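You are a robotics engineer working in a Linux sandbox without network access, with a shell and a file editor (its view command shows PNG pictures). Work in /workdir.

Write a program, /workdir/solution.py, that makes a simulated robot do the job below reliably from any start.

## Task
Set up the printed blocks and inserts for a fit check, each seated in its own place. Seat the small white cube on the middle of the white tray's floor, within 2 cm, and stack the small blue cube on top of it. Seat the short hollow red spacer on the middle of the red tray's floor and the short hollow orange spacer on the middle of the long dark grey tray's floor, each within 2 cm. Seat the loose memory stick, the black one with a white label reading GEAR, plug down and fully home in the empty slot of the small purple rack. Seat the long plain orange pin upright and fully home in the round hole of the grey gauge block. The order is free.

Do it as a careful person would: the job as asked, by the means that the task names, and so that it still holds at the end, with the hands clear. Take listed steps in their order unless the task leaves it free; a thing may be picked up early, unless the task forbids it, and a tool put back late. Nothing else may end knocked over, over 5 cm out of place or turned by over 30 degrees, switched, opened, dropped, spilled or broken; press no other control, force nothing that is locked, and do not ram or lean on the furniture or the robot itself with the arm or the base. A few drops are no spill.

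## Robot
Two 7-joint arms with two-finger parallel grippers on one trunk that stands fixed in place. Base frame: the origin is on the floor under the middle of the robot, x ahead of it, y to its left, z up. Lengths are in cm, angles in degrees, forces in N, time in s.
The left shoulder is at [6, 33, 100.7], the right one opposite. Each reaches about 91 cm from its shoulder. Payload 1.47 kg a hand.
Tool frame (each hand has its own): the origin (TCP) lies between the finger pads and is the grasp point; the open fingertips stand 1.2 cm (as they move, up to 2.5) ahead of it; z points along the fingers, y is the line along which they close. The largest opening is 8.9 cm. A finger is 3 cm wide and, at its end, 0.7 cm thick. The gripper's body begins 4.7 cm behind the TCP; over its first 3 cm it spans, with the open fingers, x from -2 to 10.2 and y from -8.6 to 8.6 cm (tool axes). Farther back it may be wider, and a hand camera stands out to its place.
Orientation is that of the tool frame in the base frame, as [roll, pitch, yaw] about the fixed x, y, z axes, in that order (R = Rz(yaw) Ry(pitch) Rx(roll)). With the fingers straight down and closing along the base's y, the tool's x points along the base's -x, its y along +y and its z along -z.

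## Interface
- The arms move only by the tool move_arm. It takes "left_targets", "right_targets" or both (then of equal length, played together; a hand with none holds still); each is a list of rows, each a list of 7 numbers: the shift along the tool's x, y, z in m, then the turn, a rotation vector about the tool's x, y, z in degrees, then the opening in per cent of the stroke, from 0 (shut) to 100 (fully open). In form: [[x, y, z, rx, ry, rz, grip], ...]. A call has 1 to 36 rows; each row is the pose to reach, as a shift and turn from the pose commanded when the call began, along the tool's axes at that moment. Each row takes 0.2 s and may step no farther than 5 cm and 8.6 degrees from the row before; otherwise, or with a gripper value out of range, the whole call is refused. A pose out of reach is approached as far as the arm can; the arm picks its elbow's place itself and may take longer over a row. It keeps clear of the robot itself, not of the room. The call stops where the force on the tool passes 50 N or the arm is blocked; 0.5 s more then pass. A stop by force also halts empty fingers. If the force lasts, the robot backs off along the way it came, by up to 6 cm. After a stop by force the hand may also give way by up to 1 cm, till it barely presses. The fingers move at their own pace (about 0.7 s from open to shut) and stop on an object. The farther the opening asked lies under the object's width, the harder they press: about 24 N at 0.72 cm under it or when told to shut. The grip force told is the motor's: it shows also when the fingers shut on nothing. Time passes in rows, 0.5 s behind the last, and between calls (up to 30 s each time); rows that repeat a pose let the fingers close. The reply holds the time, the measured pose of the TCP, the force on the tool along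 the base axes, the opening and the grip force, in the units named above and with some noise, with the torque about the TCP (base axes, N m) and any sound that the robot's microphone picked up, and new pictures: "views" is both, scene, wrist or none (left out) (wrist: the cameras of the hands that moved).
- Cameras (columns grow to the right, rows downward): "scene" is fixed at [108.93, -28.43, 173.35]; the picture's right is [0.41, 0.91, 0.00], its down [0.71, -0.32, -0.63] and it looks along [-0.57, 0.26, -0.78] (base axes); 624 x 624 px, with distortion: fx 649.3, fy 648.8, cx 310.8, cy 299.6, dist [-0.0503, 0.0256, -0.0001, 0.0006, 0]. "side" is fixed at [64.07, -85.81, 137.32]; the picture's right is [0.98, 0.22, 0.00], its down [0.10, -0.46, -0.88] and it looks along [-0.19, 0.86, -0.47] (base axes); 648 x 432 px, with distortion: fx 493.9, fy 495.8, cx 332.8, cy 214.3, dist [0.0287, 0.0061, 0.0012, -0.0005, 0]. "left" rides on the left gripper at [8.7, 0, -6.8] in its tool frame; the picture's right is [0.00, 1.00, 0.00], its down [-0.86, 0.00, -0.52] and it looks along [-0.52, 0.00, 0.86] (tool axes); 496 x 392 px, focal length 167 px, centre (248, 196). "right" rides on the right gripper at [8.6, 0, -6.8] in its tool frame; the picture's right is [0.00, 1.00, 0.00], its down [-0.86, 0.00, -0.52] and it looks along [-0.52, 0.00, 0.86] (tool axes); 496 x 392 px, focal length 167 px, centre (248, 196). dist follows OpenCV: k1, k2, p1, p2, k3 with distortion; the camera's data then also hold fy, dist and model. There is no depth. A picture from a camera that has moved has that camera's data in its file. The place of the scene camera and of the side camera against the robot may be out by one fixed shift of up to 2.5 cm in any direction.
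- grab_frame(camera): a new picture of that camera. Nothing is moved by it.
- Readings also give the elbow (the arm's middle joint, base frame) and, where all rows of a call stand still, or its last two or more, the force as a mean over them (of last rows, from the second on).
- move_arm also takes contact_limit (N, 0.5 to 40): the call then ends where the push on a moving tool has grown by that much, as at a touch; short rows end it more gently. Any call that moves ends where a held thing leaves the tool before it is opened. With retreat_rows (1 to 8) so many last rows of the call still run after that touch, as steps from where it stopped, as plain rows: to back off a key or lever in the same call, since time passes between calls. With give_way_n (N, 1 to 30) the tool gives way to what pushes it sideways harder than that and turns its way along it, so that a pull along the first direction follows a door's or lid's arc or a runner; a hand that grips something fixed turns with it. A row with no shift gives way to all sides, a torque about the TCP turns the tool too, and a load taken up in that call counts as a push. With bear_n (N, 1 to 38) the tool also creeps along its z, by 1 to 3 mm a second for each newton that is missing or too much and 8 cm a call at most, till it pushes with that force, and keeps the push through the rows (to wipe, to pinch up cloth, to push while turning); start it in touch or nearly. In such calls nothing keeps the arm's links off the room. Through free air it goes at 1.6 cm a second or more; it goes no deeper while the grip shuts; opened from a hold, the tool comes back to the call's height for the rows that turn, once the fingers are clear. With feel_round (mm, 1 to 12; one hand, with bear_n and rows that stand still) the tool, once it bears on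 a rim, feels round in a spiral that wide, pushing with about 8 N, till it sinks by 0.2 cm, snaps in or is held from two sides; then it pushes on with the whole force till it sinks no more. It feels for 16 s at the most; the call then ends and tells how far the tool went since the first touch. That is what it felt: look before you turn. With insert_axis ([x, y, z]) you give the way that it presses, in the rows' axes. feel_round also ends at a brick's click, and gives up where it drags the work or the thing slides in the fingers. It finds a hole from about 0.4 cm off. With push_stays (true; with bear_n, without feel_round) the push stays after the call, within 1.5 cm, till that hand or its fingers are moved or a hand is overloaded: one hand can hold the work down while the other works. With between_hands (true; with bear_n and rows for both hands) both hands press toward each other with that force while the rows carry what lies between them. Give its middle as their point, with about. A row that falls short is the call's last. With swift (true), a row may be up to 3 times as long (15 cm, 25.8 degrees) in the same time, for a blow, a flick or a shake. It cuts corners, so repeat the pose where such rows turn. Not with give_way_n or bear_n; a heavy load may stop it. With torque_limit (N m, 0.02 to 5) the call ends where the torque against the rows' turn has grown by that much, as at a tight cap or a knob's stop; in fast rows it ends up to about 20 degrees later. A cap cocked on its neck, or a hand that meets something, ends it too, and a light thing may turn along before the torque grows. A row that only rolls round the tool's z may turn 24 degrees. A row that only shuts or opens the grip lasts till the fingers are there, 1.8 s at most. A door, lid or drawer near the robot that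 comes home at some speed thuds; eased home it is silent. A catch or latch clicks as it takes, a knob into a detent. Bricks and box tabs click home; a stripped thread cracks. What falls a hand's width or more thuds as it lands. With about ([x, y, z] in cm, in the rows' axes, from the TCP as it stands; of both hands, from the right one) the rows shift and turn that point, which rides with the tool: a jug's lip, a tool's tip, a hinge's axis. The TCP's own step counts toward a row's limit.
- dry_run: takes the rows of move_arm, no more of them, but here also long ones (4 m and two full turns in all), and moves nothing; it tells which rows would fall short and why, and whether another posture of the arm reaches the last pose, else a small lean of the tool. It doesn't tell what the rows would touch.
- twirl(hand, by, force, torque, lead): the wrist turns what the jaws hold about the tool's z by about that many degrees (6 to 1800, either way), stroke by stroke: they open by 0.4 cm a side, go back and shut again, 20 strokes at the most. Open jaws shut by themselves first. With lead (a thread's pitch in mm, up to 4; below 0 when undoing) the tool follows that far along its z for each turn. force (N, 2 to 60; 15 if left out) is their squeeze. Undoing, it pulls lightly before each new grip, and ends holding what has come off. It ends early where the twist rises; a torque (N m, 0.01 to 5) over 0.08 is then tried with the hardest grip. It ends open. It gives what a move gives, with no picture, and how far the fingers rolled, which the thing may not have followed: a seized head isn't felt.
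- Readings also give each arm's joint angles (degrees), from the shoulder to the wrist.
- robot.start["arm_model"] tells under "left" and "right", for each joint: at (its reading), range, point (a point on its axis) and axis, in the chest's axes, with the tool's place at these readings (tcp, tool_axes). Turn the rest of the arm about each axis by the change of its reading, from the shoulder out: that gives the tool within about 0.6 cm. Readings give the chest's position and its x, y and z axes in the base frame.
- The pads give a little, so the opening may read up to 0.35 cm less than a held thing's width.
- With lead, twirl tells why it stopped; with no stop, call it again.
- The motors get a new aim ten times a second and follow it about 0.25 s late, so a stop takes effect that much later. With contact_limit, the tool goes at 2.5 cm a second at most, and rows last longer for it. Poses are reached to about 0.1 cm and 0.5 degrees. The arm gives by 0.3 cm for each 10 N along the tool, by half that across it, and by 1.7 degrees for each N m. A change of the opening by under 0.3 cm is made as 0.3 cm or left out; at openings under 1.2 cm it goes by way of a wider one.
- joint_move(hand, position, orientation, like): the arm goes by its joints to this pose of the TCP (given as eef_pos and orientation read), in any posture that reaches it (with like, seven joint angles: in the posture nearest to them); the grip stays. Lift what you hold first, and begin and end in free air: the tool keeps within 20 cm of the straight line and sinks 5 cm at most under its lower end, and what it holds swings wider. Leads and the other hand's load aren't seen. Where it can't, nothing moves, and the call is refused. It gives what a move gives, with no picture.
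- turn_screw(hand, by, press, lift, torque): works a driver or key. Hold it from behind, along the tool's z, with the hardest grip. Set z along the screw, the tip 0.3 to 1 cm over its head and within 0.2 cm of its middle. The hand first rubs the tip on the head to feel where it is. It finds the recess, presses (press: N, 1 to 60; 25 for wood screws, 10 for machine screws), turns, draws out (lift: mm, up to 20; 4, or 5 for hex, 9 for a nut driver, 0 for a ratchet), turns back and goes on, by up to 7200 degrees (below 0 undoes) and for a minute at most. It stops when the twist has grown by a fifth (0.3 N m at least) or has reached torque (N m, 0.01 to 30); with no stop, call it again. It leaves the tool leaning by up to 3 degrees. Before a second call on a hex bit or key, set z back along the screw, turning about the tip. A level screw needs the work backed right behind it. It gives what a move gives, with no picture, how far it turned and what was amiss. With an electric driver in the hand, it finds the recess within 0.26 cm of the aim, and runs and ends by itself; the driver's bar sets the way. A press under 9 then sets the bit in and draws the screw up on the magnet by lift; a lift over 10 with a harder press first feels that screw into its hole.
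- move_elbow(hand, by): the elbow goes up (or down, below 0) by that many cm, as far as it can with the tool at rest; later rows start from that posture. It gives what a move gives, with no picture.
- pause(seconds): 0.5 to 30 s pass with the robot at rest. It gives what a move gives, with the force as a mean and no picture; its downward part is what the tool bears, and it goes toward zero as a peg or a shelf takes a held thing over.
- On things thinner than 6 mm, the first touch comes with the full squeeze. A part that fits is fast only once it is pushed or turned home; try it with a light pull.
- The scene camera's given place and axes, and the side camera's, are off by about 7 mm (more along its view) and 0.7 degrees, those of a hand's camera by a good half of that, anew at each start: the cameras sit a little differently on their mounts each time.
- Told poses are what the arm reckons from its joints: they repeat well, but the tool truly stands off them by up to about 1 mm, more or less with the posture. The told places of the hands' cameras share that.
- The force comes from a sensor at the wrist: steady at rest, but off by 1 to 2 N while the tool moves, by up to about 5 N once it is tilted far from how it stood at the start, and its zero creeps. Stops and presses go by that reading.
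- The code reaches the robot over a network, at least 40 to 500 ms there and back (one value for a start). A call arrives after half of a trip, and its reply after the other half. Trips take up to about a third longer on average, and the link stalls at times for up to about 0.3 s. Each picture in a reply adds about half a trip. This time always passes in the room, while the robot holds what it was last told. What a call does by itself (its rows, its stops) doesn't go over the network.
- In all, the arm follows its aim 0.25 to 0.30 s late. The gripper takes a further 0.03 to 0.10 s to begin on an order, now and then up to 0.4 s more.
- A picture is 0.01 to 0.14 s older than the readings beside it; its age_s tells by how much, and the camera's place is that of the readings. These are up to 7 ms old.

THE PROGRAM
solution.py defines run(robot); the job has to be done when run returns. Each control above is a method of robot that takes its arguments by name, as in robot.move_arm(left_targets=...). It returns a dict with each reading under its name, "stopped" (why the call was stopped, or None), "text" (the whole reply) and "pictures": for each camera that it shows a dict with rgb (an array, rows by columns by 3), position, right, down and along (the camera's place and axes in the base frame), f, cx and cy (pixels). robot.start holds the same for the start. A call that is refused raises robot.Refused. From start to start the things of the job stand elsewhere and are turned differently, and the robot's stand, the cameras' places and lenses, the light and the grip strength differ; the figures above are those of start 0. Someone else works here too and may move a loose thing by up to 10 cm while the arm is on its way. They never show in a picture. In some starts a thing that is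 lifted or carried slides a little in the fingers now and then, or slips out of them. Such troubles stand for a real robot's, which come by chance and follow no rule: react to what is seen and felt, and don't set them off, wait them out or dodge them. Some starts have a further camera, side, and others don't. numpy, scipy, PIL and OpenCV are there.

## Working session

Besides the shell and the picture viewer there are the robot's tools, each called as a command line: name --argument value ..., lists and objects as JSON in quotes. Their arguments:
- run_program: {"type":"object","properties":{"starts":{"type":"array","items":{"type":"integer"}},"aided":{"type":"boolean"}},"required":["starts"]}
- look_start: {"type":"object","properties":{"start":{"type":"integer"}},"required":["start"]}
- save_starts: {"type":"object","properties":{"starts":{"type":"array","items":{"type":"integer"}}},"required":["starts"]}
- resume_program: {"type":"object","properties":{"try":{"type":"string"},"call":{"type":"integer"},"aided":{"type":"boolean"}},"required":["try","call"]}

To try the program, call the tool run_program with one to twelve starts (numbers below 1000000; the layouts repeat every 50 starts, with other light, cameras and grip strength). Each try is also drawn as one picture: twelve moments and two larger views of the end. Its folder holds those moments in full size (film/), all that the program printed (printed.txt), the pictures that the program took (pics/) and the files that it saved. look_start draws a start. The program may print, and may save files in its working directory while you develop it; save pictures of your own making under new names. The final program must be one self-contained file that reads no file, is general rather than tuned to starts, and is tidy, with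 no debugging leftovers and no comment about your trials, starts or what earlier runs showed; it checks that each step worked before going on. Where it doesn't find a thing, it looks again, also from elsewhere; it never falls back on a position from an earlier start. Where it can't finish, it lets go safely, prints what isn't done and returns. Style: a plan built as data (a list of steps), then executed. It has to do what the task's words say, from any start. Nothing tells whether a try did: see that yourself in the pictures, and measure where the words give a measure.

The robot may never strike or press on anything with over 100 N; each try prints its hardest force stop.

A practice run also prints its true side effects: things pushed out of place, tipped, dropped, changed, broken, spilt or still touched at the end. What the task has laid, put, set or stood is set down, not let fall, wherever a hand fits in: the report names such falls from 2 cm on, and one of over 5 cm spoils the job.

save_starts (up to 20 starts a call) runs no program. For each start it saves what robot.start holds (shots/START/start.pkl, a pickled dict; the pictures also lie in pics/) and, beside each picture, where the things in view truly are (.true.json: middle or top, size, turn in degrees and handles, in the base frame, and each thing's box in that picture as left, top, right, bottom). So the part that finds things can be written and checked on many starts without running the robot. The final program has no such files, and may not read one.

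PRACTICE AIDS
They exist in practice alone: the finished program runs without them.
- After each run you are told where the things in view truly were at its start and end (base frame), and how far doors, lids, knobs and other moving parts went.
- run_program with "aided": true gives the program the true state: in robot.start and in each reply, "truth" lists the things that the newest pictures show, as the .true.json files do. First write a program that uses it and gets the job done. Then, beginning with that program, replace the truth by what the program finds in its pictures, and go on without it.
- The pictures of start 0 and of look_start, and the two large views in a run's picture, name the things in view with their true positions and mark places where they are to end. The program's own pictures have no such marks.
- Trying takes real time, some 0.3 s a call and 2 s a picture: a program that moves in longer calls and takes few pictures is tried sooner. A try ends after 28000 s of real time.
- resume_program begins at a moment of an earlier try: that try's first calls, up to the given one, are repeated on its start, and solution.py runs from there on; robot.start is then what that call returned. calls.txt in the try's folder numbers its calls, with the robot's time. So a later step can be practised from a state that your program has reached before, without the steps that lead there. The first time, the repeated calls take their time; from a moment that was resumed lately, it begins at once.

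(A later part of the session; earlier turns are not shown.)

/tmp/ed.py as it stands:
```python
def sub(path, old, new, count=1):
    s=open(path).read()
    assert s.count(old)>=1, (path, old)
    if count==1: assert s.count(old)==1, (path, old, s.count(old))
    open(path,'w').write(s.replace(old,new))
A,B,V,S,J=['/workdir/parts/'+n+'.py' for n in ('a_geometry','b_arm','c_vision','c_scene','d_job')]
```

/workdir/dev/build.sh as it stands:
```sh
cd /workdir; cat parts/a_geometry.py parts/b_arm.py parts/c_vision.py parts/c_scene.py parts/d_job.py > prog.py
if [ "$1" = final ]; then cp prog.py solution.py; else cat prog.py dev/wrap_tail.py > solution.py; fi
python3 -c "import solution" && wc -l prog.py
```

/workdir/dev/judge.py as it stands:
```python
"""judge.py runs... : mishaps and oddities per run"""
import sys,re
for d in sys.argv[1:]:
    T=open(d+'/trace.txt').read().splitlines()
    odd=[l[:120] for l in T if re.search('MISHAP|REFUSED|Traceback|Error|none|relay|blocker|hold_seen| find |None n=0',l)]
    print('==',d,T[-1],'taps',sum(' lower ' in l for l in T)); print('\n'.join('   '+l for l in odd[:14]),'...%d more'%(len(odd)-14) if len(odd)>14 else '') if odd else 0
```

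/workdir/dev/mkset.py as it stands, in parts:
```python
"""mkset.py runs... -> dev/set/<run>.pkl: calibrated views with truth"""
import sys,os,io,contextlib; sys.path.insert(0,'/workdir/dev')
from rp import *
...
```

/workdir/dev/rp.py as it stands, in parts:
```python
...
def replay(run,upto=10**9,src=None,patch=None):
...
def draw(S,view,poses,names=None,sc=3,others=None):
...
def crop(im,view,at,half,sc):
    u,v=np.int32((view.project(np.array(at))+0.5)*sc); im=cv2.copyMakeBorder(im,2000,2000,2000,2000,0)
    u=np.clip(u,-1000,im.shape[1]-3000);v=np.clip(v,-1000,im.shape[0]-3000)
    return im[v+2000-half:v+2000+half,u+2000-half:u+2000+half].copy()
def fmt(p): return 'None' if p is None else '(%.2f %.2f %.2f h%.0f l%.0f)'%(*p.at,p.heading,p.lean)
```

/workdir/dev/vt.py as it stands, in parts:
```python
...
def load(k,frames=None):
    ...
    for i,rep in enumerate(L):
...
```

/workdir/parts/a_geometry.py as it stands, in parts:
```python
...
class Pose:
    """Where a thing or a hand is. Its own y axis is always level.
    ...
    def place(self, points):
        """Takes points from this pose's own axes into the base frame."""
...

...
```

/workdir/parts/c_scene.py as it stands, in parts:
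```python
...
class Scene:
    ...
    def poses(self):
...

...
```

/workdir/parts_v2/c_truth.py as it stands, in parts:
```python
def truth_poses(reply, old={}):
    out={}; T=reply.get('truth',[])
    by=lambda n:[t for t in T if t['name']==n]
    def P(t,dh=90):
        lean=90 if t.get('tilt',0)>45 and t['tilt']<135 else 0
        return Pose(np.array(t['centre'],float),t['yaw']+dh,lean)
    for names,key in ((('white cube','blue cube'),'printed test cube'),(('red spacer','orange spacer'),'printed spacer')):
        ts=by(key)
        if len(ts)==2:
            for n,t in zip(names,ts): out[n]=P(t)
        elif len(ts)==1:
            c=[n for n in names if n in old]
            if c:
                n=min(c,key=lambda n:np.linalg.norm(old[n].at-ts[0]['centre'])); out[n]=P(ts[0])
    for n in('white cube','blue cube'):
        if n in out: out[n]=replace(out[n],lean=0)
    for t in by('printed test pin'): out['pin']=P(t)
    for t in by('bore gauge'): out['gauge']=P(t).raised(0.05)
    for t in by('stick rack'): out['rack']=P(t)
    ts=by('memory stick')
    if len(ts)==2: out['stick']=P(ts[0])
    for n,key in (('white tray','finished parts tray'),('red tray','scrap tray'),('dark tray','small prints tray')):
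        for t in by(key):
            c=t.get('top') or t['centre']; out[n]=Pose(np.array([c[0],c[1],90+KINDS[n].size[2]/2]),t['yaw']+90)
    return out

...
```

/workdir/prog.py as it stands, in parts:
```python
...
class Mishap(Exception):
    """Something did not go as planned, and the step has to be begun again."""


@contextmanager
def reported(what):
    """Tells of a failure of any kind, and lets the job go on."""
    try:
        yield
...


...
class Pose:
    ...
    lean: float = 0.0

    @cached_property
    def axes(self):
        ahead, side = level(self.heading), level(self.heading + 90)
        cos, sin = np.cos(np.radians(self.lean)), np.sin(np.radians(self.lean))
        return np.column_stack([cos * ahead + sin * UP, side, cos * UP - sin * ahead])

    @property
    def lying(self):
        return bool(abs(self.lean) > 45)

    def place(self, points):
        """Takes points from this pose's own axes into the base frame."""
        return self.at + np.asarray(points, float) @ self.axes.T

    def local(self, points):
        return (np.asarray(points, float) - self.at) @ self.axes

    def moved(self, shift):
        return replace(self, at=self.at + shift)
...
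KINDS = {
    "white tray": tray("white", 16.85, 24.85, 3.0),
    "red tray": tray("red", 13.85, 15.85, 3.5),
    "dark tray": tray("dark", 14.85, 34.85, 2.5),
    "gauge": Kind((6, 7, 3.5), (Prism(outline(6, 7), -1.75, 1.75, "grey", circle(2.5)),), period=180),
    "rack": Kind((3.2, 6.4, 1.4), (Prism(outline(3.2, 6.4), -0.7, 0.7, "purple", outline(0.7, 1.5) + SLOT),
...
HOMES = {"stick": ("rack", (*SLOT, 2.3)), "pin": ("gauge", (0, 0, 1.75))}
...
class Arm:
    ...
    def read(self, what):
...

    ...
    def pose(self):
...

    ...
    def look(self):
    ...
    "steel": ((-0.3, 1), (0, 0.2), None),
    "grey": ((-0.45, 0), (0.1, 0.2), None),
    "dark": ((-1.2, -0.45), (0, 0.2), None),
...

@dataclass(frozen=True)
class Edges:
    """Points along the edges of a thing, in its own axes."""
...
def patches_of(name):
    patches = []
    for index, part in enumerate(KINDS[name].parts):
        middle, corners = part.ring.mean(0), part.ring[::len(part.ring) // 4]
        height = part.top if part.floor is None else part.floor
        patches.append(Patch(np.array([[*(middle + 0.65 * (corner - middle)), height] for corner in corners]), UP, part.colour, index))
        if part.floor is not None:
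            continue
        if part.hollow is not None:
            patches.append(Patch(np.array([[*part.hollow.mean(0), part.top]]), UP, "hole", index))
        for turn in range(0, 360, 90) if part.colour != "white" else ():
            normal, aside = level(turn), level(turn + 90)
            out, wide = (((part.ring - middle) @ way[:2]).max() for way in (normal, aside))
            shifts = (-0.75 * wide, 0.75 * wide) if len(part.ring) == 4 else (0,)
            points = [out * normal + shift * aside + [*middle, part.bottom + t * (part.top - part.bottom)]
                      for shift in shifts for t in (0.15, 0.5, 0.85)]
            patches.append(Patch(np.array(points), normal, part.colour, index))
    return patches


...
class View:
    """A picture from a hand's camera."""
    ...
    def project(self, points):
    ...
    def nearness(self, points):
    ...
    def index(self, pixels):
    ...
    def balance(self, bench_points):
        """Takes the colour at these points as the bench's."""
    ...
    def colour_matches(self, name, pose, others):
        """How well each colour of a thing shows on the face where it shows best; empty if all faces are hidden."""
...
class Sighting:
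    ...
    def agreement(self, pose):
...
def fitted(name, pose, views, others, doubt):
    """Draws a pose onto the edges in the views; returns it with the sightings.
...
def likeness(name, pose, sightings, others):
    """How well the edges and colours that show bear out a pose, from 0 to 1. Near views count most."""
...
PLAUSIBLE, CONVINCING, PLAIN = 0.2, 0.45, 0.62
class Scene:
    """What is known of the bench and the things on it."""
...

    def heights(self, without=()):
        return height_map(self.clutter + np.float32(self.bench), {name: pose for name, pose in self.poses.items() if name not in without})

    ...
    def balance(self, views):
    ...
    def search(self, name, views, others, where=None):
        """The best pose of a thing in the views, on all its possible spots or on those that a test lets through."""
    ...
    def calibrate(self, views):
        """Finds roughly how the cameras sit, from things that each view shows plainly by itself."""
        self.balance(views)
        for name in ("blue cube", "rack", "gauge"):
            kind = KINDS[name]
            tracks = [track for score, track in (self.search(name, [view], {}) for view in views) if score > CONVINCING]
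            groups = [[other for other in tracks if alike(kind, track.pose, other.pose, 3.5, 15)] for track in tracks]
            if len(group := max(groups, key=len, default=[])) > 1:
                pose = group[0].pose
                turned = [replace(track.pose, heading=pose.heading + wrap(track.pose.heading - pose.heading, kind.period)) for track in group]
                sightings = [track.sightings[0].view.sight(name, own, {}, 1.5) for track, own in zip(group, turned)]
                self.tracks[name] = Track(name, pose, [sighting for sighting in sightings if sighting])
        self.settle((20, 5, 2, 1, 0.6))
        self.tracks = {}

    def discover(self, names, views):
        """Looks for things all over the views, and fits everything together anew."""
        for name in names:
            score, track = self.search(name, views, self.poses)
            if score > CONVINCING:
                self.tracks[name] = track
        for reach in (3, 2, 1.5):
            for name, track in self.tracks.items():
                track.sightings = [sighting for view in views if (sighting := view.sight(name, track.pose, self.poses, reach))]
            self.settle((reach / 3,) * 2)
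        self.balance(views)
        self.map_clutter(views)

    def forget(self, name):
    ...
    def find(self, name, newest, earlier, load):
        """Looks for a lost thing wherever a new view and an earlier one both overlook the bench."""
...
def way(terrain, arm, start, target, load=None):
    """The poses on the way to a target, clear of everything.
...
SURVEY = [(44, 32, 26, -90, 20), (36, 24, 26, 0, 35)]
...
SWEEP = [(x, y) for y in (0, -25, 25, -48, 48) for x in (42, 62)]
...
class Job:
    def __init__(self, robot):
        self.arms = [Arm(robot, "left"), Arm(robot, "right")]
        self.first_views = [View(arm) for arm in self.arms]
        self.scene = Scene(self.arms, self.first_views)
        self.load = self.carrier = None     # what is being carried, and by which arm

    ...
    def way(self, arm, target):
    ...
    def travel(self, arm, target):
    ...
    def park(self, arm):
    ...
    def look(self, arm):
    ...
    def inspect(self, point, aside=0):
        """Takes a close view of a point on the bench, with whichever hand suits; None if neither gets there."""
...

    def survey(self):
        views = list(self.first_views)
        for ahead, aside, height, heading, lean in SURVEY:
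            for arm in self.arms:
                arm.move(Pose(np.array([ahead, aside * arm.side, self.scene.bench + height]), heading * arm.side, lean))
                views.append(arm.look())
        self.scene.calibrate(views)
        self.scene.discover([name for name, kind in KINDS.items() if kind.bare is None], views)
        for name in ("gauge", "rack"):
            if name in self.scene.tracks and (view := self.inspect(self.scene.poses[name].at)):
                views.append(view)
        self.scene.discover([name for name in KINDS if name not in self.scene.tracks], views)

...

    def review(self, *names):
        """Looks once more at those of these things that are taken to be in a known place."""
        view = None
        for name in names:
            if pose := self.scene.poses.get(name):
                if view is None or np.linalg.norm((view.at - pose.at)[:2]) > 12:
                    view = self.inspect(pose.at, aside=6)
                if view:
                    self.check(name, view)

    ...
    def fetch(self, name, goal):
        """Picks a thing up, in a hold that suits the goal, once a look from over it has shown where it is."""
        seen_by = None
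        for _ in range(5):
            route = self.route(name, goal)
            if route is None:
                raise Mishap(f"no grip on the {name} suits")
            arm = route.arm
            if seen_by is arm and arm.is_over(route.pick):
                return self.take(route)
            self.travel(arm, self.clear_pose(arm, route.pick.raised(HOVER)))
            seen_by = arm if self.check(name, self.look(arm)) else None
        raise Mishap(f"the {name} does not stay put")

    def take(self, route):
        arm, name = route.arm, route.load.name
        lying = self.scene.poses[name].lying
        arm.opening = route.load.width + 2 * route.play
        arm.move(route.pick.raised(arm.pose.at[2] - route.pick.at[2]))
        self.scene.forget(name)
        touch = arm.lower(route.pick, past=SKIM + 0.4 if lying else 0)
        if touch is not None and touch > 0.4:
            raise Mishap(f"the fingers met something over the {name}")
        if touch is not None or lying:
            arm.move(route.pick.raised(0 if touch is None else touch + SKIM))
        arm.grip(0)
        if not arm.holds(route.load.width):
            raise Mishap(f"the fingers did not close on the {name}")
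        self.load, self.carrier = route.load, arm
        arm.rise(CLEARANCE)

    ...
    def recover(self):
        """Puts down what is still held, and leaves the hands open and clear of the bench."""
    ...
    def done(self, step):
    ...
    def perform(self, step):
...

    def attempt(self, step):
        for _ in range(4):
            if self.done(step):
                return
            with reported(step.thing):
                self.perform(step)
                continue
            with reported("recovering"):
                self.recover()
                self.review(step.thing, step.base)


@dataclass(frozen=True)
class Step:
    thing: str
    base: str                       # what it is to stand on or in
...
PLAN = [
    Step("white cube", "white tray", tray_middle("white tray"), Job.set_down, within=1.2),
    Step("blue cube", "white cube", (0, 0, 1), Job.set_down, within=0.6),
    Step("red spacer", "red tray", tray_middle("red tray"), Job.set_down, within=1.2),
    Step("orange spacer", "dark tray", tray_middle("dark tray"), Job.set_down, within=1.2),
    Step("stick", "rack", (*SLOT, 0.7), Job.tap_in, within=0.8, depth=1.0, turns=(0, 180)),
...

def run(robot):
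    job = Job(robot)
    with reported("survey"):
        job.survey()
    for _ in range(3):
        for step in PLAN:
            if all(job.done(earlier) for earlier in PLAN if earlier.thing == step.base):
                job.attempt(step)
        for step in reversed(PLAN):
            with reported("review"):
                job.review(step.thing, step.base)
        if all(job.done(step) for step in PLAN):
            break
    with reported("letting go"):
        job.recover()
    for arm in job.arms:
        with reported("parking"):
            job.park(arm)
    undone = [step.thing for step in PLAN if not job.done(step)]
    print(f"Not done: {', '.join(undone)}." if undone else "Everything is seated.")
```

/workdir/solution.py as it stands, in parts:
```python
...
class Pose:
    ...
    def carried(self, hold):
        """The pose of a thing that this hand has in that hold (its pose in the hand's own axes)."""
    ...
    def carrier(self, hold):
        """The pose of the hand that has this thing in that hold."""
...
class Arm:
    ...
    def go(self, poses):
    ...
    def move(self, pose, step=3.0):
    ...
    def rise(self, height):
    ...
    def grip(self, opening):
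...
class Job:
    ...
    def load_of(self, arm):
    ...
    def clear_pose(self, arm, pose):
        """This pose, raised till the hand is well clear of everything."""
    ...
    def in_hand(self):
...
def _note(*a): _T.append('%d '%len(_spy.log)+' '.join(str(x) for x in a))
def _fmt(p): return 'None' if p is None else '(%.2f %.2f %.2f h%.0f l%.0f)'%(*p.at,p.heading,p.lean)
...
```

```bash
cd /workdir && head -70 runs/012_start64/trace.txt | cut -c1-150; grep -n "find stick 0.[4-9]" runs/012_start64/trace.txt | cut -c1-100; grep -E "dark|orange" runs/012_start65/trace.txt | cut -c1-150
cat > /tmp/a4.py <<'EOF'
import sys; sys.path.insert(0,'/workdir/dev')
from rp import *
S,job,log=replay('runs/012_start64',17)
sc=job.scene; print({k:fmt(v) for k,v in sc.poses.items()})
true=S.Pose(np.array([49.1,7.0,sc.bench+3.9]),0,90)
p,sg=S.fitted('stick',true,S.VIEWS,sc.poses,S.RESTING); print(fmt(p),S.likeness('stick',p,sg,sc.poses))
for s in sg: print(s.view.call,s.share,s.agreement(p).mean(),s.view.colour_matches('stick',p,sc.poses),s.view.nearness(p.at))
tiles=[crop(draw(S,v,{**sc.poses,'stick':p},sc=5),v,p.at,160,5) for v in S.VIEWS]
cv2.imwrite('g.png',np.vstack([np.hstack(tiles[:4]),np.hstack(tiles[4:8])]))
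EOF
python3 /tmp/a4.py
```

```text
9 discover bench 90.05 white tray:0.73 red tray:0.90 dark tray:0.81 gauge:0.43 rack:0.71
13 discover bench 90.02 gauge:0.43 pin:0.84 stick:0.35 white cube:0.62 blue cube:0.74 red spacer:0.86 orange spacer:0.85
18 check white cube 0.89/0.89 (38.12 12.29 91.02 h65 l0) n=7
21 lower left None
23 take white cube left (37.49 12.59 93.24 h-25 l30) hold (-0.50 0.00 -2.27 h0 l-30) play 1.1
26 hold_seen white cube (-0.50 0.00 -2.27 h0 l-30) -> (-0.41 0.00 -2.36 h0 l-30)
26 check white tray 0.73/0.69 (68.11 1.07 91.52 h16 l0) n=7
28 bring (68.11 1.07 91.37 h331 l0) hand (67.40 1.47 93.62 h-29 l30) bench 90.02
29 lower left 0.06
33 check white cube 0.76/0.76 (68.07 1.05 91.37 h330 l0) n=1
38 check blue cube 0.70/0.72 (57.40 -20.90 91.02 h80 l0) n=6
41 lower right None
43 take blue cube right (56.71 -20.78 93.23 h-10 l30) hold (-0.50 0.00 -2.27 h0 l-30) play 1.1
46 check white cube 0.95/0.95 (68.04 1.08 91.36 h330 l0) n=2
48 bring (68.04 1.08 93.36 h360 l0) hand (67.34 1.07 95.58 h0 l30) bench 90.01
49 lower right 0.0
53 check blue cube 0.86/0.86 (68.03 1.05 93.36 h361 l0) n=1
57 check red spacer 0.89/0.91 (44.20 -39.72 91.02 h43 l0) n=6
60 lower right None
62 take red spacer right (43.72 -39.21 93.24 h-47 l30) hold (-0.50 0.00 -2.27 h0 l-30) play 1.1
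65 check red tray 0.89/0.89 (56.69 -35.27 91.78 h-0 l0) n=6
67 bring (56.69 -35.27 91.38 h315 l0) hand (56.19 -34.78 93.59 h-45 l30) bench 90.03
68 lower right 0.06
72 check red spacer 0.85/0.84 (56.63 -35.22 91.38 h315 l0) n=1
77 check orange spacer 0.86/0.86 (39.40 -19.20 91.04 h-65 l0) n=7
80 lower left None
81 MISHAP take the fingers did not close on the orange spacer
87 check dark tray 0.84/0.84 (50.41 36.12 91.30 h62 l0) n=5
94 find orange spacer 0.90 (43.03 -24.27 91.05 h-7 l0) n=2
99 check orange spacer 0.86/0.88 (43.03 -24.26 91.05 h-7 l0) n=3
102 lower left None
104 take orange spacer left (42.60 -23.71 93.27 h-52 l30) hold (-0.50 0.00 -2.27 h0 l-30) play 1.1
108 check dark tray 0.95/0.54 (50.42 36.13 91.28 h62 l0) n=6
110 bring (50.42 36.13 91.38 h317 l0) hand (49.91 36.61 93.60 h-43 l30) bench 90.03
111 lower left 0.07
115 check orange spacer 0.79/0.79 (50.38 36.20 91.38 h317 l0) n=1
121 find stick 0.37 None n=0
124 find stick 0.30 None n=0
127 find stick 0.26 None n=0
130 find stick 0.31 None n=0
133 find stick 0.41 None n=0
138 find stick 0.27 None n=0
141 find stick 0.29 None n=0
145 find stick 0.25 None n=0
148 find stick 0.24 None n=0
148 MISHAP perform the stick is nowhere to be seen
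152 check rack 0.76/0.76 (49.99 -15.00 90.73 h-0 l0) n=7
158 find stick 0.42 None n=0
161 find stick 0.34 None n=0
164 find stick 0.32 None n=0
168 find stick 0.31 None n=0
171 find stick 0.31 None n=0
175 find stick 0.32 None n=0
178 find stick 0.28 None n=0
182 find stick 0.32 None n=0
185 find stick 0.28 None n=0
185 MISHAP perform the stick is nowhere to be seen
189 check rack 0.77/0.77 (49.99 -15.00 90.73 h-0 l0) n=8
195 find stick 0.42 None n=0
198 find stick 0.34 None n=0
201 find stick 0.27 None n=0
205 find stick 0.31 None n=0
208 find stick 0.31 None n=0
212 find stick 0.29 None n=0
215 find stick 0.31 None n=0
219 find stick 0.24 None n=0
222 find stick 0.25 None n=0
222 MISHAP perform the stick is nowhere to be seen
227 check rack 0.76/0.76 (49.99 -15.00 90.73 h-0 l0) n=9
233 find stick 0.41 None n=0
41:133 find stick 0.41 None n=0
48:158 find stick 0.42 None n=0
59:195 find stick 0.42 None n=0
70:233 find stick 0.41 None n=0
125:311 find stick 0.73 (49.18 7.05 93.96 h360 l90) n=2
9 discover bench 90.16 white tray:0.83 red tray:0.87 dark tray:0.61 gauge:0.65 rack:0.64
16 discover bench 90.13 pin:0.83 stick:0.68 white cube:0.66 blue cube:0.69 red spacer:0.79 orange spacer:0.79
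101 check orange spacer 0.88/0.87 (38.27 2.16 91.06 h-45 l0) n=8
106 take orange spacer left (37.77 2.65 93.27 h-45 l30) hold (-0.50 0.00 -2.27 h0 l-30) play 1.1
109 check dark tray 0.65/0.73 (58.51 48.25 91.25 h164 l0) n=6
116 check orange spacer 0.82/0.83 (58.48 48.32 91.35 h365 l0) n=1
181 check orange spacer 0.81/0.83 (58.52 48.29 91.35 h365 l0) n=2
181 check dark tray 0.78/0.90 (58.72 48.92 91.25 h164 l0) n=1
{'white tray': '(68.10 1.07 91.52 h16 l0)', 'red tray': '(56.68 -35.28 91.77 h-0 l0)', 'dark tray': '(50.42 36.10 91.27 h62 l0)', 'rack': '(49.99 -15.01 90.72 h-0 l0)', 'pin': '(38.10 6.89 93.02 h45 l0)', 'white cube': '(38.12 12.29 91.02 h65 l0)', 'blue cube': '(57.40 -20.90 91.02 h80 l0)', 'red spacer': '(44.20 -39.72 91.02 h43 l0)', 'orange spacer': '(39.40 -19.20 91.02 h-65 l0)'}
(49.15 7.00 93.92 h-0 l90) 0.656177585940286
0 0.918918918918919 0.4894133775040918 [np.float32(1.0), np.float32(1.0)] 0.1730802829836802
0 0.8958333333333334 0.6335069099158944 [np.float32(1.0), np.float32(0.97106475)] 0.1583846598805849
2 0.9166666666666666 0.6568026587097692 [np.float32(1.0), np.float32(1.0)] 0.3625577314861144
6 0.90625 0.603005129439496 [np.float32(1.0), np.float32(1.0)] 0.33450215311749004
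8 0.9166666666666666 0.6832656040793542 [np.float32(1.0), np.float32(1.0)] 0.16533047416496424
12 0.8620689655172413 0.6934364749564433 [np.float32(1.0), np.float32(1.0)] 0.5289612477807352
17 0.8645833333333334 0.69148888625082 [np.float32(1.0), np.float32(1.0)] 2.5909741730008378
```

View /workdir/g.png

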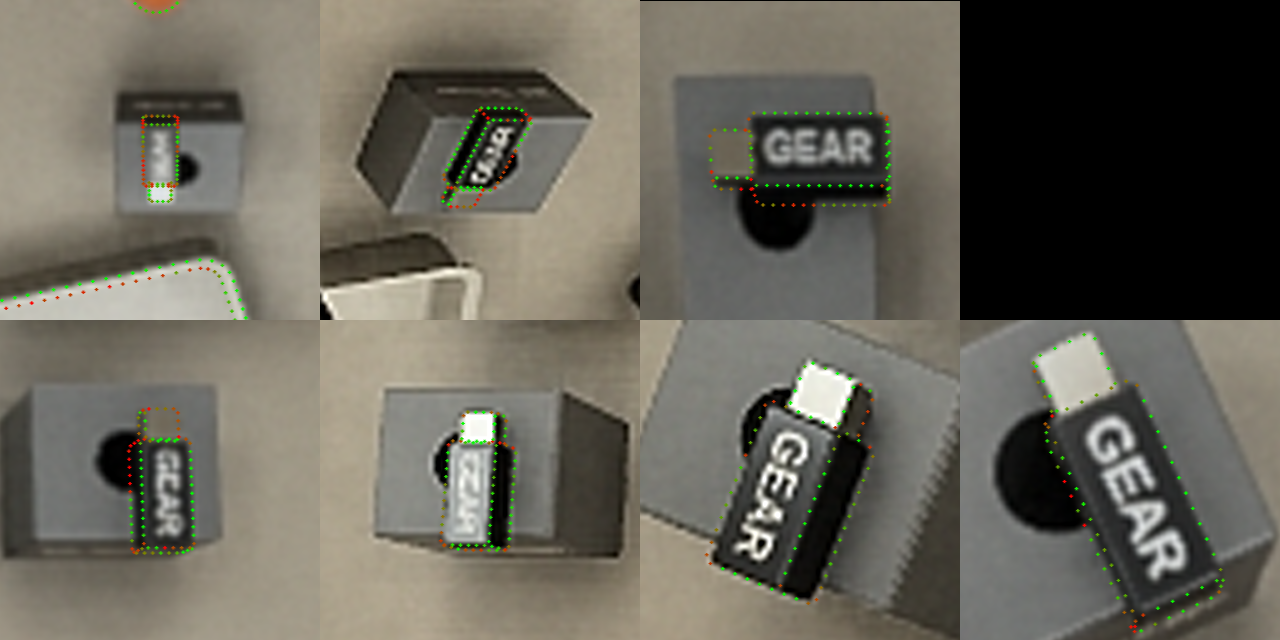

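```bash
cd /workdir && grep -h "discover" runs/0{10,11,12}_*/trace.txt | cut -c1-150 | sed 's/discover bench//' | awk 'NR%2{printf "%s ",$0;next}1' | sed 's/white tray/WT/;s/red tray/RT/;s/dark tray/DT/;s/white cube/W/;s/blue cube/B/;s/red spacer/R/;s/orange spacer/O/'
cat > /tmp/a5.py <<'EOF'
import sys; sys.path.insert(0,'/workdir/dev')
from rp import *
for run in sys.argv[1:]:
    S,job,log=replay(run,8)
    sc=job.scene
    t=[t for t in log[0][2]['truth'] if t['name']=='bore gauge' and 'centre' in t][0]
    p,sg=S.fitted('gauge',S.Pose(np.array([*t['centre'][:2],sc.bench+1.75]),0),S.VIEWS,{},S.RESTING); print(run,fmt(p),'%.2f'%S.likeness('gauge',p,sg,{}))
    for s in sg:
        v=s.view; top=p.place([[2.2,2.7,1.75],[2.2,-2.7,1.75],[0,-2.9,1.75],[0,2.9,1.75]]); c=np.median(v.rgb[v.index(v.project(top))],0); r,g,b=np.log((c+10)/(v.bench_colour+10))
        print('   ',v.call,'agree %.2f'%s.agreement(p).mean(),np.array(v.colour_matches('gauge',p,{})),'near %.2f'%v.nearness(p.at),'light %.2f chroma %.2f hue %.0f'%(max(r,g,b),np.hypot(r-(g+b)/2,.866*(g-b)),np.degrees(np.arctan2(.866*(g-b),r-(g+b)/2))))
EOF
python3 /tmp/a5.py runs/012_start64 runs/011_start59 runs/012_start65
```

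```text
9  90.18 WT:0.78 RT:0.79 DT:0.81 gauge:0.47 rack:0.64 16  90.07 pin:0.69 stick:0.60 W:0.53 B:0.59 R:0.65 O:0.62
9  90.12 WT:0.88 RT:0.87 DT:0.89 gauge:0.56 rack:0.69 16  90.13 pin:0.85 stick:0.69 W:0.70 B:0.74 R:0.85 O:0.82
9  90.08 WT:0.83 RT:0.88 DT:0.60 gauge:0.52 rack:0.65 16  90.03 pin:0.74 stick:0.62 W:0.58 B:0.62 R:0.81 O:0.65
9  90.03 WT:0.84 RT:0.87 DT:0.88 gauge:0.62 rack:0.71 16  90.00 pin:0.78 stick:0.69 W:0.55 B:0.70 R:0.86 O:0.76
9  89.81 WT:0.85 RT:0.83 DT:0.91 gauge:0.58 rack:0.73 16  89.82 pin:0.64 stick:0.71 W:0.70 B:0.67 R:0.84 O:0.80
9  89.86 WT:0.82 RT:0.76 DT:0.85 gauge:0.52 rack:0.61 16  89.92 pin:0.77 stick:0.60 W:0.64 B:0.61 R:0.57 O:0.53
9  90.05 WT:0.85 RT:0.82 DT:0.84 gauge:0.58 rack:0.63 16  90.06 pin:0.76 stick:0.63 W:0.65 B:0.64 R:0.59 O:0.68
9  89.91 WT:0.80 RT:0.83 DT:0.87 gauge:0.56 rack:0.63 16  89.93 pin:0.83 stick:0.67 W:0.67 B:0.69 R:0.71 O:0.77
9  89.88 WT:0.71 RT:0.71 DT:0.73 gauge:0.59 rack:0.64 16  89.85 pin:0.75 stick:0.65 W:0.61 B:0.67 R:0.71 O:0.69
9  89.62 WT:0.68 RT:0.81 DT:0.69 gauge:0.58 rack:0.65 16  89.63 pin:0.77 stick:0.67 W:0.69 B:0.68 R:0.78 O:0.73
9  90.02 WT:0.84 RT:0.86 DT:0.87 gauge:0.56 rack:0.71 16  90.00 pin:0.79 stick:0.69 W:0.56 B:0.69 R:0.85 O:0.78
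9  89.83 WT:0.83 RT:0.73 DT:0.84 gauge:0.51 rack:0.61 16  89.89 pin:0.77 stick:0.59 W:0.65 B:0.60 R:0.59 O:0.55
9  90.02 WT:0.86 RT:0.83 DT:0.85 gauge:0.56 rack:0.64 16  90.02 pin:0.77 stick:0.63 W:0.65 B:0.63 R:0.59 O:0.66
9  89.86 WT:0.78 RT:0.83 DT:0.87 gauge:0.57 rack:0.65 16  89.89 pin:0.83 stick:0.66 W:0.66 B:0.69 R:0.75 O:0.76
9  90.05 WT:0.73 RT:0.90 DT:0.81 gauge:0.43 rack:0.71 13  90.02 gauge:0.43 pin:0.84 stick:0.35 W:0.62 B:0.74 R:0.86 O:0.85
9  90.16 WT:0.83 RT:0.87 DT:0.61 gauge:0.65 rack:0.64 16  90.13 pin:0.83 stick:0.68 W:0.66 B:0.69 R:0.79 O:0.79
9  90.03 WT:0.78 RT:0.79 DT:0.71 gauge:0.50 rack:0.59 16  89.97 pin:0.74 stick:0.60 W:0.60 B:0.60 R:0.61 O:0.63
9  89.97 WT:0.83 RT:0.86 DT:0.74 gauge:0.59 rack:0.69 16  89.96 pin:0.80 stick:0.65 W:0.66 B:0.70 R:0.81 O:0.79
9  89.99 WT:0.78 RT:0.89 DT:0.81 gauge:0.53 rack:0.70 16  89.94 pin:0.79 stick:0.68 W:0.61 B:0.62 R:0.89 O:0.70
9  89.94 WT:0.74 RT:0.85 DT:0.68 gauge:0.62 rack:0.66 16  89.97 pin:0.78 stick:0.66 W:0.62 B:0.56 R:0.72 O:0.79
runs/012_start64 (50.01 7.94 91.80 h-0 l0) 0.48
    0 agree 0.71 [0.74 0.  ] near 0.15 light 0.09 chroma 0.13 hue -142
    0 agree 0.74 [1. 0.] near 0.14 light -0.14 chroma 0.12 hue -143
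    2 agree 0.61 [0.75 1.  ] near 0.32 light -0.11 chroma 0.14 hue -143
    6 agree 0.71 [0.79 1.  ] near 0.29 light -0.10 chroma 0.14 hue -143
    8 agree 0.71 [0.85 0.  ] near 0.14 light 0.05 chroma 0.15 hue -145
runs/011_start59 (49.96 2.92 91.58 h-0 l0) 0.53
    0 agree 0.62 [0.99 1.  ] near 0.25 light -0.03 chroma 0.13 hue -143
    0 agree 0.61 [1. 0.] near 0.14 light -0.07 chroma 0.11 hue -141
    2 agree 0.71 [1. 1.] near 0.24 light -0.07 chroma 0.11 hue -142
    6 agree 0.64 [0.9 1. ] near 0.22 light -0.11 chroma 0.12 hue -143
    8 agree 0.60 [0.91 0.  ] near 0.19 light 0.02 chroma 0.14 hue -145
runs/012_start65 (49.96 12.96 91.91 h-0 l0) 0.63
    0 agree 0.73 [0.92 1.  ] near 0.24 light 0.04 chroma 0.14 hue -143
    0 agree 0.69 [1. 0.] near 0.11 light -0.13 chroma 0.12 hue -146
    2 agree 0.69 [1. 1.] near 0.28 light -0.12 chroma 0.14 hue -143
    6 agree 0.73 [1. 1.] near 0.25 light -0.10 chroma 0.14 hue -144
    8 agree 0.70 [0.86 0.  ] near 0.11 light 0.06 chroma 0.15 hue -147
```

```bash
cd /workdir && cat > /tmp/p2.py <<'EOF'
exec(open('/tmp/ed.py').read())
sub(A,'''    """Something did not go as planned, and the step has to be begun again."""
''','''    """Something did not go as planned, and the step has to be begun again."""


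class DeadEnd(Mishap):
    """A mishap after which only a new survey of the bench can help."""
''')
sub(V,'''"grey": ((-0.45, 0), (0.1, 0.2), None),''','''"grey": ((-0.45, 0.08), (0.1, 0.2), (-160, -125)),''')
sub(V,'''        if part.hollow is not None:
            patches.append''','''        if part.hollow is not None and KINDS[name].bare:
            patches.append''')
sub(S,'''        """Looks for things all over the views, and fits everything together anew."""
        for name in names:
            score, track = self.search(name, views, self.poses)
            if score > CONVINCING:
                self.tracks[name] = track
''','''        """Looks for things all over the views, and fits everything together anew. A doubtful find is kept as a lead."""
        for name in names:
            score, track = self.search(name, views, self.poses)
            if score > CONVINCING:
                self.tracks[name] = track
            elif track:
                self.last[name] = track.pose
''')
sub(S,'''    def heights(self, without=()):''','''    @property
    def missing(self):
        return [name for name in KINDS if name not in self.tracks]

    def heights(self, without=()):''')
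s=open(J).read()
i=s.index('    def survey(self):'); j=s.index('    def review(self')
s=s[:i]+'''    def searching_views(self, names):
        """Yields close views, first round where these things should be and then everywhere, till all are found."""
        leads = [(self.scene.last[name].at, aside) for name in names if name in self.scene.last for aside in (-7, 7, 0)]
        for point, aside in leads + [(point, 0) for point in SWEEP]:
            if set(names) & set(self.scene.missing) and (view := self.inspect(point, aside)):
                yield view

    def survey(self):
        """Finds everything that is not tracked yet, and maps the rest of the bench."""
        scene, views = self.scene, []
        for arm, outset in zip(self.arms, self.outsets):
            stands = [Pose(np.array([ahead, aside * arm.side, scene.bench + height]), heading * arm.side, lean)
                      for ahead, aside, height, heading, lean in SURVEY]
            for stand in (outset, *stands):
                self.travel(arm, stand)
                views.append(arm.look())
        scene.balance(views)
        if not scene.tracks:
            scene.calibrate(views)
        scene.discover([name for name in scene.missing if KINDS[name].bare is None], views)
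        for base, _ in HOMES.values():
            if (pose := scene.poses.get(base) or scene.last.get(base)) and (view := self.inspect(pose.at)):
                views.append(view)
        scene.discover(scene.missing, views)
        for view in self.searching_views(scene.missing):
            views.append(view)
            scene.discover(scene.missing, views)

    def start_afresh(self, keep):
        """Forgets all but these things, with the hands out of the way."""
        for arm in self.arms:
            self.park(arm)
        for name in set(self.scene.tracks) - set(keep):
            self.scene.forget(name)

    def locate(self, name):
        """The pose of a thing, which is searched for if it is not known."""
        views = []
        for view in self.searching_views([name]):
            if views:
                self.scene.find(name, view, views, self.in_hand)
            views.append(view)
        if name not in self.scene.tracks:
            raise DeadEnd(f"the {name} is nowhere to be seen")
        return self.scene.poses[name]

'''+s[j:]
i=s.index('    def attempt(self'); j=s.index('@dataclass(frozen=True)\nclass Step')
s=s[:i]+'''    def attempt(self, step):
        for _ in range(5):
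            if self.done(step):
                return
            try:
                self.perform(step)
            except Mishap as mishap:
                print(f"{step.thing}: {mishap}")
                self.recover()
                if isinstance(mishap, DeadEnd):
                    return
                self.review(step.thing, step.base)


'''+s[j:]
i=s.index('def run(robot)')
s=s[:i]+'''def run(robot):
    job = Job(robot)
    for _ in range(3):
        with reported("survey"):
            job.survey()
        for step in PLAN:
            with reported(step.thing):
                if all(job.done(earlier) for earlier in PLAN if earlier.thing == step.base):
                    job.attempt(step)
            with reported("letting go"):
                job.recover()
        for step in reversed(PLAN):
            with reported("review"):
                job.review(step.thing, step.base)
        undone = [step.thing for step in PLAN if not job.done(step)]
        with reported("parking"):
            job.start_afresh(keep=[name for step in PLAN if job.done(step) for name in (step.thing, step.base)])
        if not undone:
            break
    print(f"Not done: {', '.join(undone)}." if undone else "Everything is seated.")
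'''
open(J,'w').write(s)
sub(J,'''        self.first_views = [View(arm) for arm in self.arms]
        self.scene = Scene(self.arms, self.first_views)
''','''        self.outsets = [arm.pose for arm in self.arms]
        self.scene = Scene(self.arms, [View(arm) for arm in self.arms])
''')
sub(J,'''raise Mishap(f"no grip on the {name} suits")''','''raise DeadEnd(f"no grip on the {name} suits")''')
sub(J,"        if touch is not None and touch > 0.4:\n            arm.stand(3","        if touch is not None and 0.4 < touch < depth + 0.6:\n            arm.stand(3")
sub(S,'''        self.balance(views)
        for name in ("blue cube", "rack", "gauge"):''','''        for name in ("blue cube", "rack", "gauge"):''')
EOF
python3 /tmp/p2.py && bash dev/build.sh; grep -n "def survey" -A 26 prog.py | head -5; python3 - <<'EOF'
import pickle,glob,numpy as np
for d in sorted(glob.glob('/workdir/runs/01[012]_*')):
    s=pickle.load(open(d+'/log.pkl','rb'))[0][2]
    print(d[-9:],np.round(s['left_eef_pos']),np.round(s['left_orientation']),np.round(s['right_eef_pos']),np.round(s['right_orientation']))
EOF
```

```text
1593 prog.py
1248:    def survey(self):
1249-        """Finds everything that is not tracked yet, and maps the rest of the bench."""
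1250-        scene, views = self.scene, []
1251-        for arm, outset in zip(self.arms, self.outsets):
1252-            stands = [Pose(np.array([ahead, aside * arm.side, scene.bench + height]), heading * arm.side, lean)
_start100 [ 38.  10. 122.] [-180.    0.  180.] [ 34. -19. 115.] [ 180.    0. -180.]
_start101 [ 36.  16. 124.] [180.   0. 180.] [ 34. -19. 114.] [180.   0. 180.]
_start102 [ 37.  12. 118.] [180.   0. 180.] [ 36. -16. 114.] [ 180.    0. -180.]
0_start57 [ 36.  15. 116.] [-180.    0.  180.] [ 36. -15. 123.] [-180.    0. -180.]
0_start58 [ 37.  13. 118.] [-180.    0. -180.] [ 34. -19. 118.] [-180.    0. -180.]
0_start59 [ 37.  12. 116.] [-180.    0. -180.] [ 31. -23. 114.] [-180.   -0. -180.]
0_start60 [ 38.   9. 118.] [-180.    0.  180.] [ 35. -17. 117.] [180.   0. 180.]
0_start61 [ 38.  10. 122.] [ 180.    0. -180.] [ 35. -17. 118.] [180.   0. 180.]
0_start62 [ 36.  16. 118.] [ 180.    0. -180.] [ 35. -18. 119.] [-180.    0.  180.]
0_start63 [ 33.  20. 123.] [ 180.   -0. -180.] [ 36. -14. 123.] [-180.    0.  180.]
1_start57 [ 36.  15. 116.] [-180.    0.  180.] [ 36. -15. 123.] [-180.    0. -180.]
1_start59 [ 37.  12. 116.] [-180.    0. -180.] [ 31. -23. 114.] [-180.   -0. -180.]
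1_start60 [ 38.   9. 118.] [-180.    0.  180.] [ 35. -17. 117.] [180.   0. 180.]
1_start61 [ 38.  10. 122.] [ 180.    0. -180.] [ 35. -17. 118.] [180.   0. 180.]
2_start64 [ 31.   8. 124.] [-180.    0.  180.] [ 33. -21. 114.] [-180.    0. -180.]
2_start65 [ 35.  18. 117.] [180.   0. 180.] [ 31.  -8. 124.] [180.  -0. 180.]
2_start66 [ 33.  21. 123.] [180.   0. 180.] [ 38. -10. 115.] [180.   0. 180.]
2_start67 [ 36.  15. 120.] [-180.   -0.  180.] [ 35. -18. 120.] [-180.    0. -180.]
2_start68 [ 35.  18. 119.] [-180.    0.  180.] [ 35. -17. 115.] [180.   0. 180.]
2_start69 [ 38.   9. 115.] [ 180.    0. -180.] [ 35. -17. 117.] [180.   0. 180.]
```

```bash
cd /workdir && cat > dev/drop_tail.py <<'EOF'


# ---- practice: lets go of things on the way
_DROPS=dict(%DROPS%)
PLAN=[s for s in PLAN if s.thing in %STEPS%]
_travel=Job.travel
def _dropping(self,arm,target):
    global _rng
    if '_rng' not in globals(): _rng=np.random.default_rng(int(abs(sum(arm.robot.start['left_joint angles']))*10)+%SEED%)
    if not self.load_of(arm) or self.load.name not in _DROPS: return _travel(self,arm,target)
    tilt,lo,hi=_DROPS.pop(self.load.name); poses=self.way(arm,target); k=max(1,int(len(poses)*_rng.uniform(lo,hi)))
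    arm.go(poses[:k]); 
    if tilt:
        t=arm.pose.carried(self.load.hold); t=replace(t,lean=t.lean+(tilt if arm.pose.lean<20 else -tilt)); arm.move(self.clear_pose(arm,t.carrier(self.load.hold)))
    _note('DROP',self.load.name,_fmt(self.in_hand[self.load.name]))
    arm.grip(self.load.width+2.5); arm.stand(5); arm.rise(5); arm.grip(0)
    raise Mishap('test drop')
Job.travel=_dropping
EOF
cat > dev/build_drop.sh <<'EOF'
cd /workdir; bash dev/build.sh >/dev/null
python3 - "$1" "$2" "${3:-0}" <<'PY'
import sys
s=open('dev/drop_tail.py').read().replace('%DROPS%',sys.argv[1]).replace('%STEPS%',sys.argv[2]).replace('%SEED%',sys.argv[3])
open('solution.py','a').write(s)
PY
python3 -c "import solution; print([s.thing for s in solution.PLAN])"
EOF
sed -i "s/'MISHAP|/'DROP|MISHAP|/; s/odd\[:14\]/odd[:24]/; s/len(odd)-14/len(odd)-24/; s/len(odd)>14/len(odd)>24/" dev/judge.py
bash dev/build_drop.sh "{'red spacer':(55,0.2,0.5),'stick':(0,0.3,1.0),'pin':(30,0.1,0.5)}" "('red spacer','stick','pin')"
```

```text
['red spacer', 'stick', 'pin']
```

run_program --starts '[64,105,106,107]' --aided true

```text
start 64: the program ran to its end; ended at 1070 s after 480 calls; force stops 0; side effects: spacer tipped; test pin on the floor; picture: runs/013_start64/film.png
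truly, at the start (base frame, cm): printed test cube middle [38.1, 12.3, 91.0], turned -26.0 degrees; finished parts tray top [68.1, 1.1, 90.3], turned 106.0 degrees; printed test cube middle [57.4, -20.9, 91.0], turned -10.0 degrees; printed spacer middle [44.2, -39.7, 91.0], turned 67.0 degrees; scrap tray top [56.7, -35.3, 90.3], turned 90.0 degrees; printed spacer middle [39.4, -19.2, 91.0], turned 43.0 degrees; small prints tray top [50.4, 36.2, 90.3], turned -28.0 degrees; memory stick middle [49.1, 7.0, 93.9], turned -90.0 degrees; left rack slot top [50.0, -13.3, 90.4], turned -90.0 degrees; printed test pin middle [38.1, 6.9, 93.0], turned -167.0 degrees; gauge bore top [50.0, 8.0, 90.5], turned -90.0 degrees; memory stick middle [50.0, -16.7, 93.0], turned -90.0 degrees; stick rack middle [50.0, -15.0, 90.7], turned -90.0 degrees; scrap tray middle [56.7, -35.3, 91.7], turned 90.0 degrees; bore gauge middle [50.0, 8.0, 91.7], turned -90.0 degrees
truly, at the end (base frame, cm): 
truly, parts that move: printer print button slides from 0 (shut) to 2 (open) mm: -0 at the start, -0 to -0 on the way, -0 at the end
red spacer: test drop
red spacer: the red spacer cannot be left at its goal
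putting down: the red spacer cannot be left at its goal
putting down: the red spacer cannot be left at its goal
stick: test drop
stick: the fingers did not close on the stick
pin: test drop
pin: the pin is nowhere to be seen
pin: the pin is nowhere to be seen
pin: the pin is nowhere to be seen
Not done: pin.

start 105: the program ran to its end; ended at 516 s after 277 calls; force stops 0; side effects: spacer tipped; picture: runs/013_start105/film.png
truly, at the start (base frame, cm): printed test cube middle [41.8, 12.0, 91.0], turned 155.0 degrees; finished parts tray top [57.4, -11.0, 90.3], turned -90.0 degrees; printed test cube middle [45.4, -30.5, 91.0], turned 71.0 degrees; printed spacer middle [36.1, -33.3, 91.0], turned -160.0 degrees; scrap tray top [65.1, -32.6, 90.3], turned 169.0 degrees; printed spacer middle [31.9, -22.4, 91.0], turned 89.0 degrees; small prints tray top [42.9, 43.7, 90.3], turned 108.0 degrees; memory stick middle [44.1, 2.0, 93.9], turned -90.0 degrees; left rack slot top [45.0, -18.3, 90.4], turned -90.0 degrees; printed test pin middle [33.8, 5.7, 93.0], turned -115.0 degrees; gauge bore top [45.0, 3.0, 90.5], turned -90.0 degrees; memory stick middle [45.0, -21.7, 93.0], turned -90.0 degrees; stick rack middle [45.0, -20.0, 90.7], turned -90.0 degrees; bore gauge middle [45.0, 3.0, 91.7], turned -90.0 degrees; finished parts tray middle [57.4, -11.0, 91.5], turned -90.0 degrees; printer purge button middle [71.9, 16.5, 105.2], slid to -0.0 (shut 0.0, open 0.2)
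truly, at the end (base frame, cm): printed test cube middle [41.8, 12.0, 91.0], turned 155.0 degrees; finished parts tray top [57.4, -11.0, 90.3], turned -90.0 degrees; printed test cube middle [45.4, -30.5, 91.0], turned 71.0 degrees; printed spacer middle [39.7, -39.9, 91.1], turned 106.0 degrees; scrap tray top [65.1, -32.6, 90.3], turned 169.0 degrees; printed spacer middle [31.9, -22.4, 91.0], turned 89.0 degrees; small prints tray top [42.9, 43.7, 90.3], turned 108.0 degrees; memory stick middle [45.1, -18.3, 93.0], turned -91.0 degrees; left rack slot top [45.0, -18.3, 90.4], turned -90.0 degrees; printed test pin middle [44.9, 3.0, 93.5], turned -175.0 degrees; gauge bore top [44.9, 3.0, 90.5], turned -90.0 degrees; small prints tray middle [42.9, 43.7, 91.2], turned 108.0 degrees; memory stick middle [45.0, -21.7, 93.0], turned -90.0 degrees
truly, parts that move: printer purge button slides from 0 (shut) to 2 (open) mm: -0 at the start, -0 to -0 on the way, -0 at the end; printer print button slides from 0 (shut) to 2 (open) mm: -0 at the start, -0 to -0 on the way, -0 at the end; printer heat button slides from 0 (shut) to 2 (open) mm: -0 at the start, -0 to -0 on the way, -0 at the end; printer stop button slides from 0 (shut) to 2 (open) mm: -0 at the start, -0 to -0 on the way, -0 at the end; printer power switch turns from -12 (shut) to 12 (open) degrees: 12 at the start, 12 to 12 on the way, 12 at the end; printer home button slides from 0 (shut) to 2 (open) mm: -0 at the start, -0 to -0 on the way, -0 at the end; printer bed out button slides from 0 (shut) to 2 (open) mm: -0 at the start, -0 to -0 on the way, -0 at the end; printer load button slides from 0 (shut) to 2 (open) mm: -0 at the start, -0 to -0 on the way, -0 at the end
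red spacer: test drop
red spacer: no grip on the red spacer suits
stick: test drop
pin: test drop
red spacer: no grip on the red spacer suits
red spacer: no grip on the red spacer suits
Not done: red spacer.

start 106: the program ran to its end; ended at 639 s after 316 calls; force stops 2, the hardest at 50 N; side effects: spacer tipped; picture: runs/013_start106/film.png
truly, at the start (base frame, cm): printed test cube middle [46.7, 4.2, 91.0], turned 93.0 degrees; finished parts tray top [73.0, -8.5, 90.3], turned -90.0 degrees; printed test cube middle [59.7, -9.7, 91.0], turned 147.0 degrees; printed spacer middle [54.6, -33.1, 91.0], turned 72.0 degrees; scrap tray top [61.9, -46.6, 90.3], turned -95.0 degrees; printed spacer middle [51.8, -28.2, 91.0], turned -136.0 degrees; small prints tray top [63.3, 30.1, 90.3], turned -142.0 degrees; memory stick middle [54.1, 2.0, 93.9], turned -90.0 degrees; left rack slot top [55.0, -18.3, 90.4], turned -90.0 degrees; printed test pin middle [65.2, 9.3, 93.0], turned 154.0 degrees; gauge bore top [55.0, 3.0, 90.5], turned -90.0 degrees; memory stick middle [55.0, -21.7, 93.0], turned -90.0 degrees; stick rack middle [55.0, -20.0, 90.7], turned -90.0 degrees; bore gauge middle [55.0, 3.0, 91.7], turned -90.0 degrees; scrap tray middle [61.9, -46.6, 91.7], turned -95.0 degrees; small prints tray middle [63.3, 30.1, 91.2], turned -142.0 degrees
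truly, at the end (base frame, cm): printed test cube middle [46.7, 4.2, 91.0], turned 93.0 degrees; finished parts tray top [73.0, -8.5, 90.3], turned -90.0 degrees; printed test cube middle [59.7, -9.7, 91.0], turned 147.0 degrees; printed spacer middle [62.0, -46.6, 91.4], turned -144.0 degrees; scrap tray top [61.9, -46.6, 90.3], turned -95.0 degrees; printed spacer middle [51.8, -28.2, 91.0], turned -136.0 degrees; small prints tray top [63.3, 30.1, 90.3], turned -142.0 degrees; memory stick middle [51.9, -23.2, 90.4], turned 174.0 degrees; left rack slot top [55.0, -18.3, 90.4], turned -90.0 degrees; printed test pin middle [55.1, 3.1, 93.5], turned 51.0 degrees; gauge bore top [55.1, 3.1, 90.5], turned -90.0 degrees
truly, parts that move: dryer start button slides from 0 (shut) to 2 (open) mm: -0 at the start, -0 to -0 on the way, -0 at the end; printer stop button slides from 0 (shut) to 2 (open) mm: -0 at the start, -0 to -0 on the way, -0 at the end; printer purge button slides from 0 (shut) to 2 (open) mm: -0 at the start, -0 to -0 on the way, -0 at the end; printer bed out button slides from 0 (shut) to 2 (open) mm: -0 at the start, -0 to -0 on the way, -0 at the end; printer load button slides from 0 (shut) to 2 (open) mm: -0 at the start, -0 to -0 on the way, -0 at the end; printer print button slides from 0 (shut) to 2 (open) mm: -0 at the start, -0 to -0 on the way, -0 at the end; printer power switch turns from -12 (shut) to 12 (open) degrees: 12 at the start, 12 to 12 on the way, 12 at the end; printer home button slides from 0 (shut) to 2 (open) mm: -0 at the start, -0 to -0 on the way, -0 at the end
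red spacer: test drop
red spacer: the red spacer cannot be left at its goal
putting down: the red spacer cannot be left at its goal
putting down: the red spacer cannot be left at its goal
stick: test drop
stick: the fingers did not close on the stick
stick: the fingers did not close on the stick
stick: no grip on the stick suits
pin: test drop
stick: no grip on the stick suits
stick: no grip on the stick suits
Not done: stick.

start 107: the program ran to its end; ended at 348 s after 191 calls; force stops 0; side effects: none; picture: runs/013_start107/film.png
truly, at the start (base frame, cm): printed test cube middle [36.8, 15.3, 91.0], turned 16.0 degrees; finished parts tray top [69.2, -1.0, 90.3], turned 101.0 degrees; printed test cube middle [49.5, -1.0, 91.0], turned -112.0 degrees; printed spacer middle [44.0, -35.9, 91.0], turned -99.0 degrees; scrap tray top [64.3, -26.2, 90.3], turned 68.0 degrees; printed spacer middle [38.1, -14.4, 91.0], turned -117.0 degrees; small prints tray top [48.8, 34.7, 90.3], turned 30.0 degrees; memory stick middle [49.1, 7.0, 93.9], turned -90.0 degrees; left rack slot top [50.0, -13.3, 90.4], turned -90.0 degrees; printed test pin middle [47.2, 15.8, 93.0], turned 159.0 degrees; gauge bore top [50.0, 8.0, 90.5], turned -90.0 degrees; bore gauge middle [50.0, 8.0, 91.7], turned -90.0 degrees; memory stick middle [50.0, -16.7, 93.0], turned -90.0 degrees; stick rack middle [50.0, -15.0, 90.7], turned -90.0 degrees; small prints tray middle [48.8, 34.7, 91.2], turned 30.0 degrees; printer purge button middle [76.9, 21.5, 105.2], slid to -0.0 (shut 0.0, open 0.2)
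truly, at the end (base frame, cm): printed test cube middle [36.8, 15.3, 91.0], turned 16.0 degrees; finished parts tray top [69.2, -1.0, 90.3], turned 101.0 degrees; printed test cube middle [49.5, -1.0, 91.0], turned -112.0 degrees; printed spacer middle [64.3, -26.1, 91.4], turned -90.0 degrees; scrap tray top [64.3, -26.2, 90.3], turned 68.0 degrees; printed spacer middle [38.1, -14.4, 91.0], turned -117.0 degrees; small prints tray top [48.8, 34.7, 90.3], turned 30.0 degrees; memory stick middle [49.9, -13.4, 93.0], turned 90.0 degrees; left rack slot top [50.0, -13.4, 90.4], turned -90.0 degrees; printed test pin middle [50.0, 7.9, 93.5], turned 126.0 degrees; gauge bore top [50.0, 7.9, 90.5], turned -90.0 degrees; small prints tray middle [48.8, 34.7, 91.2], turned 30.0 degrees
truly, parts that move: printer purge button slides from 0 (shut) to 2 (open) mm: -0 at the start, -0 to -0 on the way, -0 at the end; printer print button slides from 0 (shut) to 2 (open) mm: -0 at the start, -0 to -0 on the way, -0 at the end; printer stop button slides from 0 (shut) to 2 (open) mm: -0 at the start, -0 to -0 on the way, -0 at the end; printer power switch turns from -12 (shut) to 12 (open) degrees: 12 at the start, 12 to 12 on the way, 12 at the end
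red spacer: test drop
stick: test drop
pin: test drop
Everything is seated.
```

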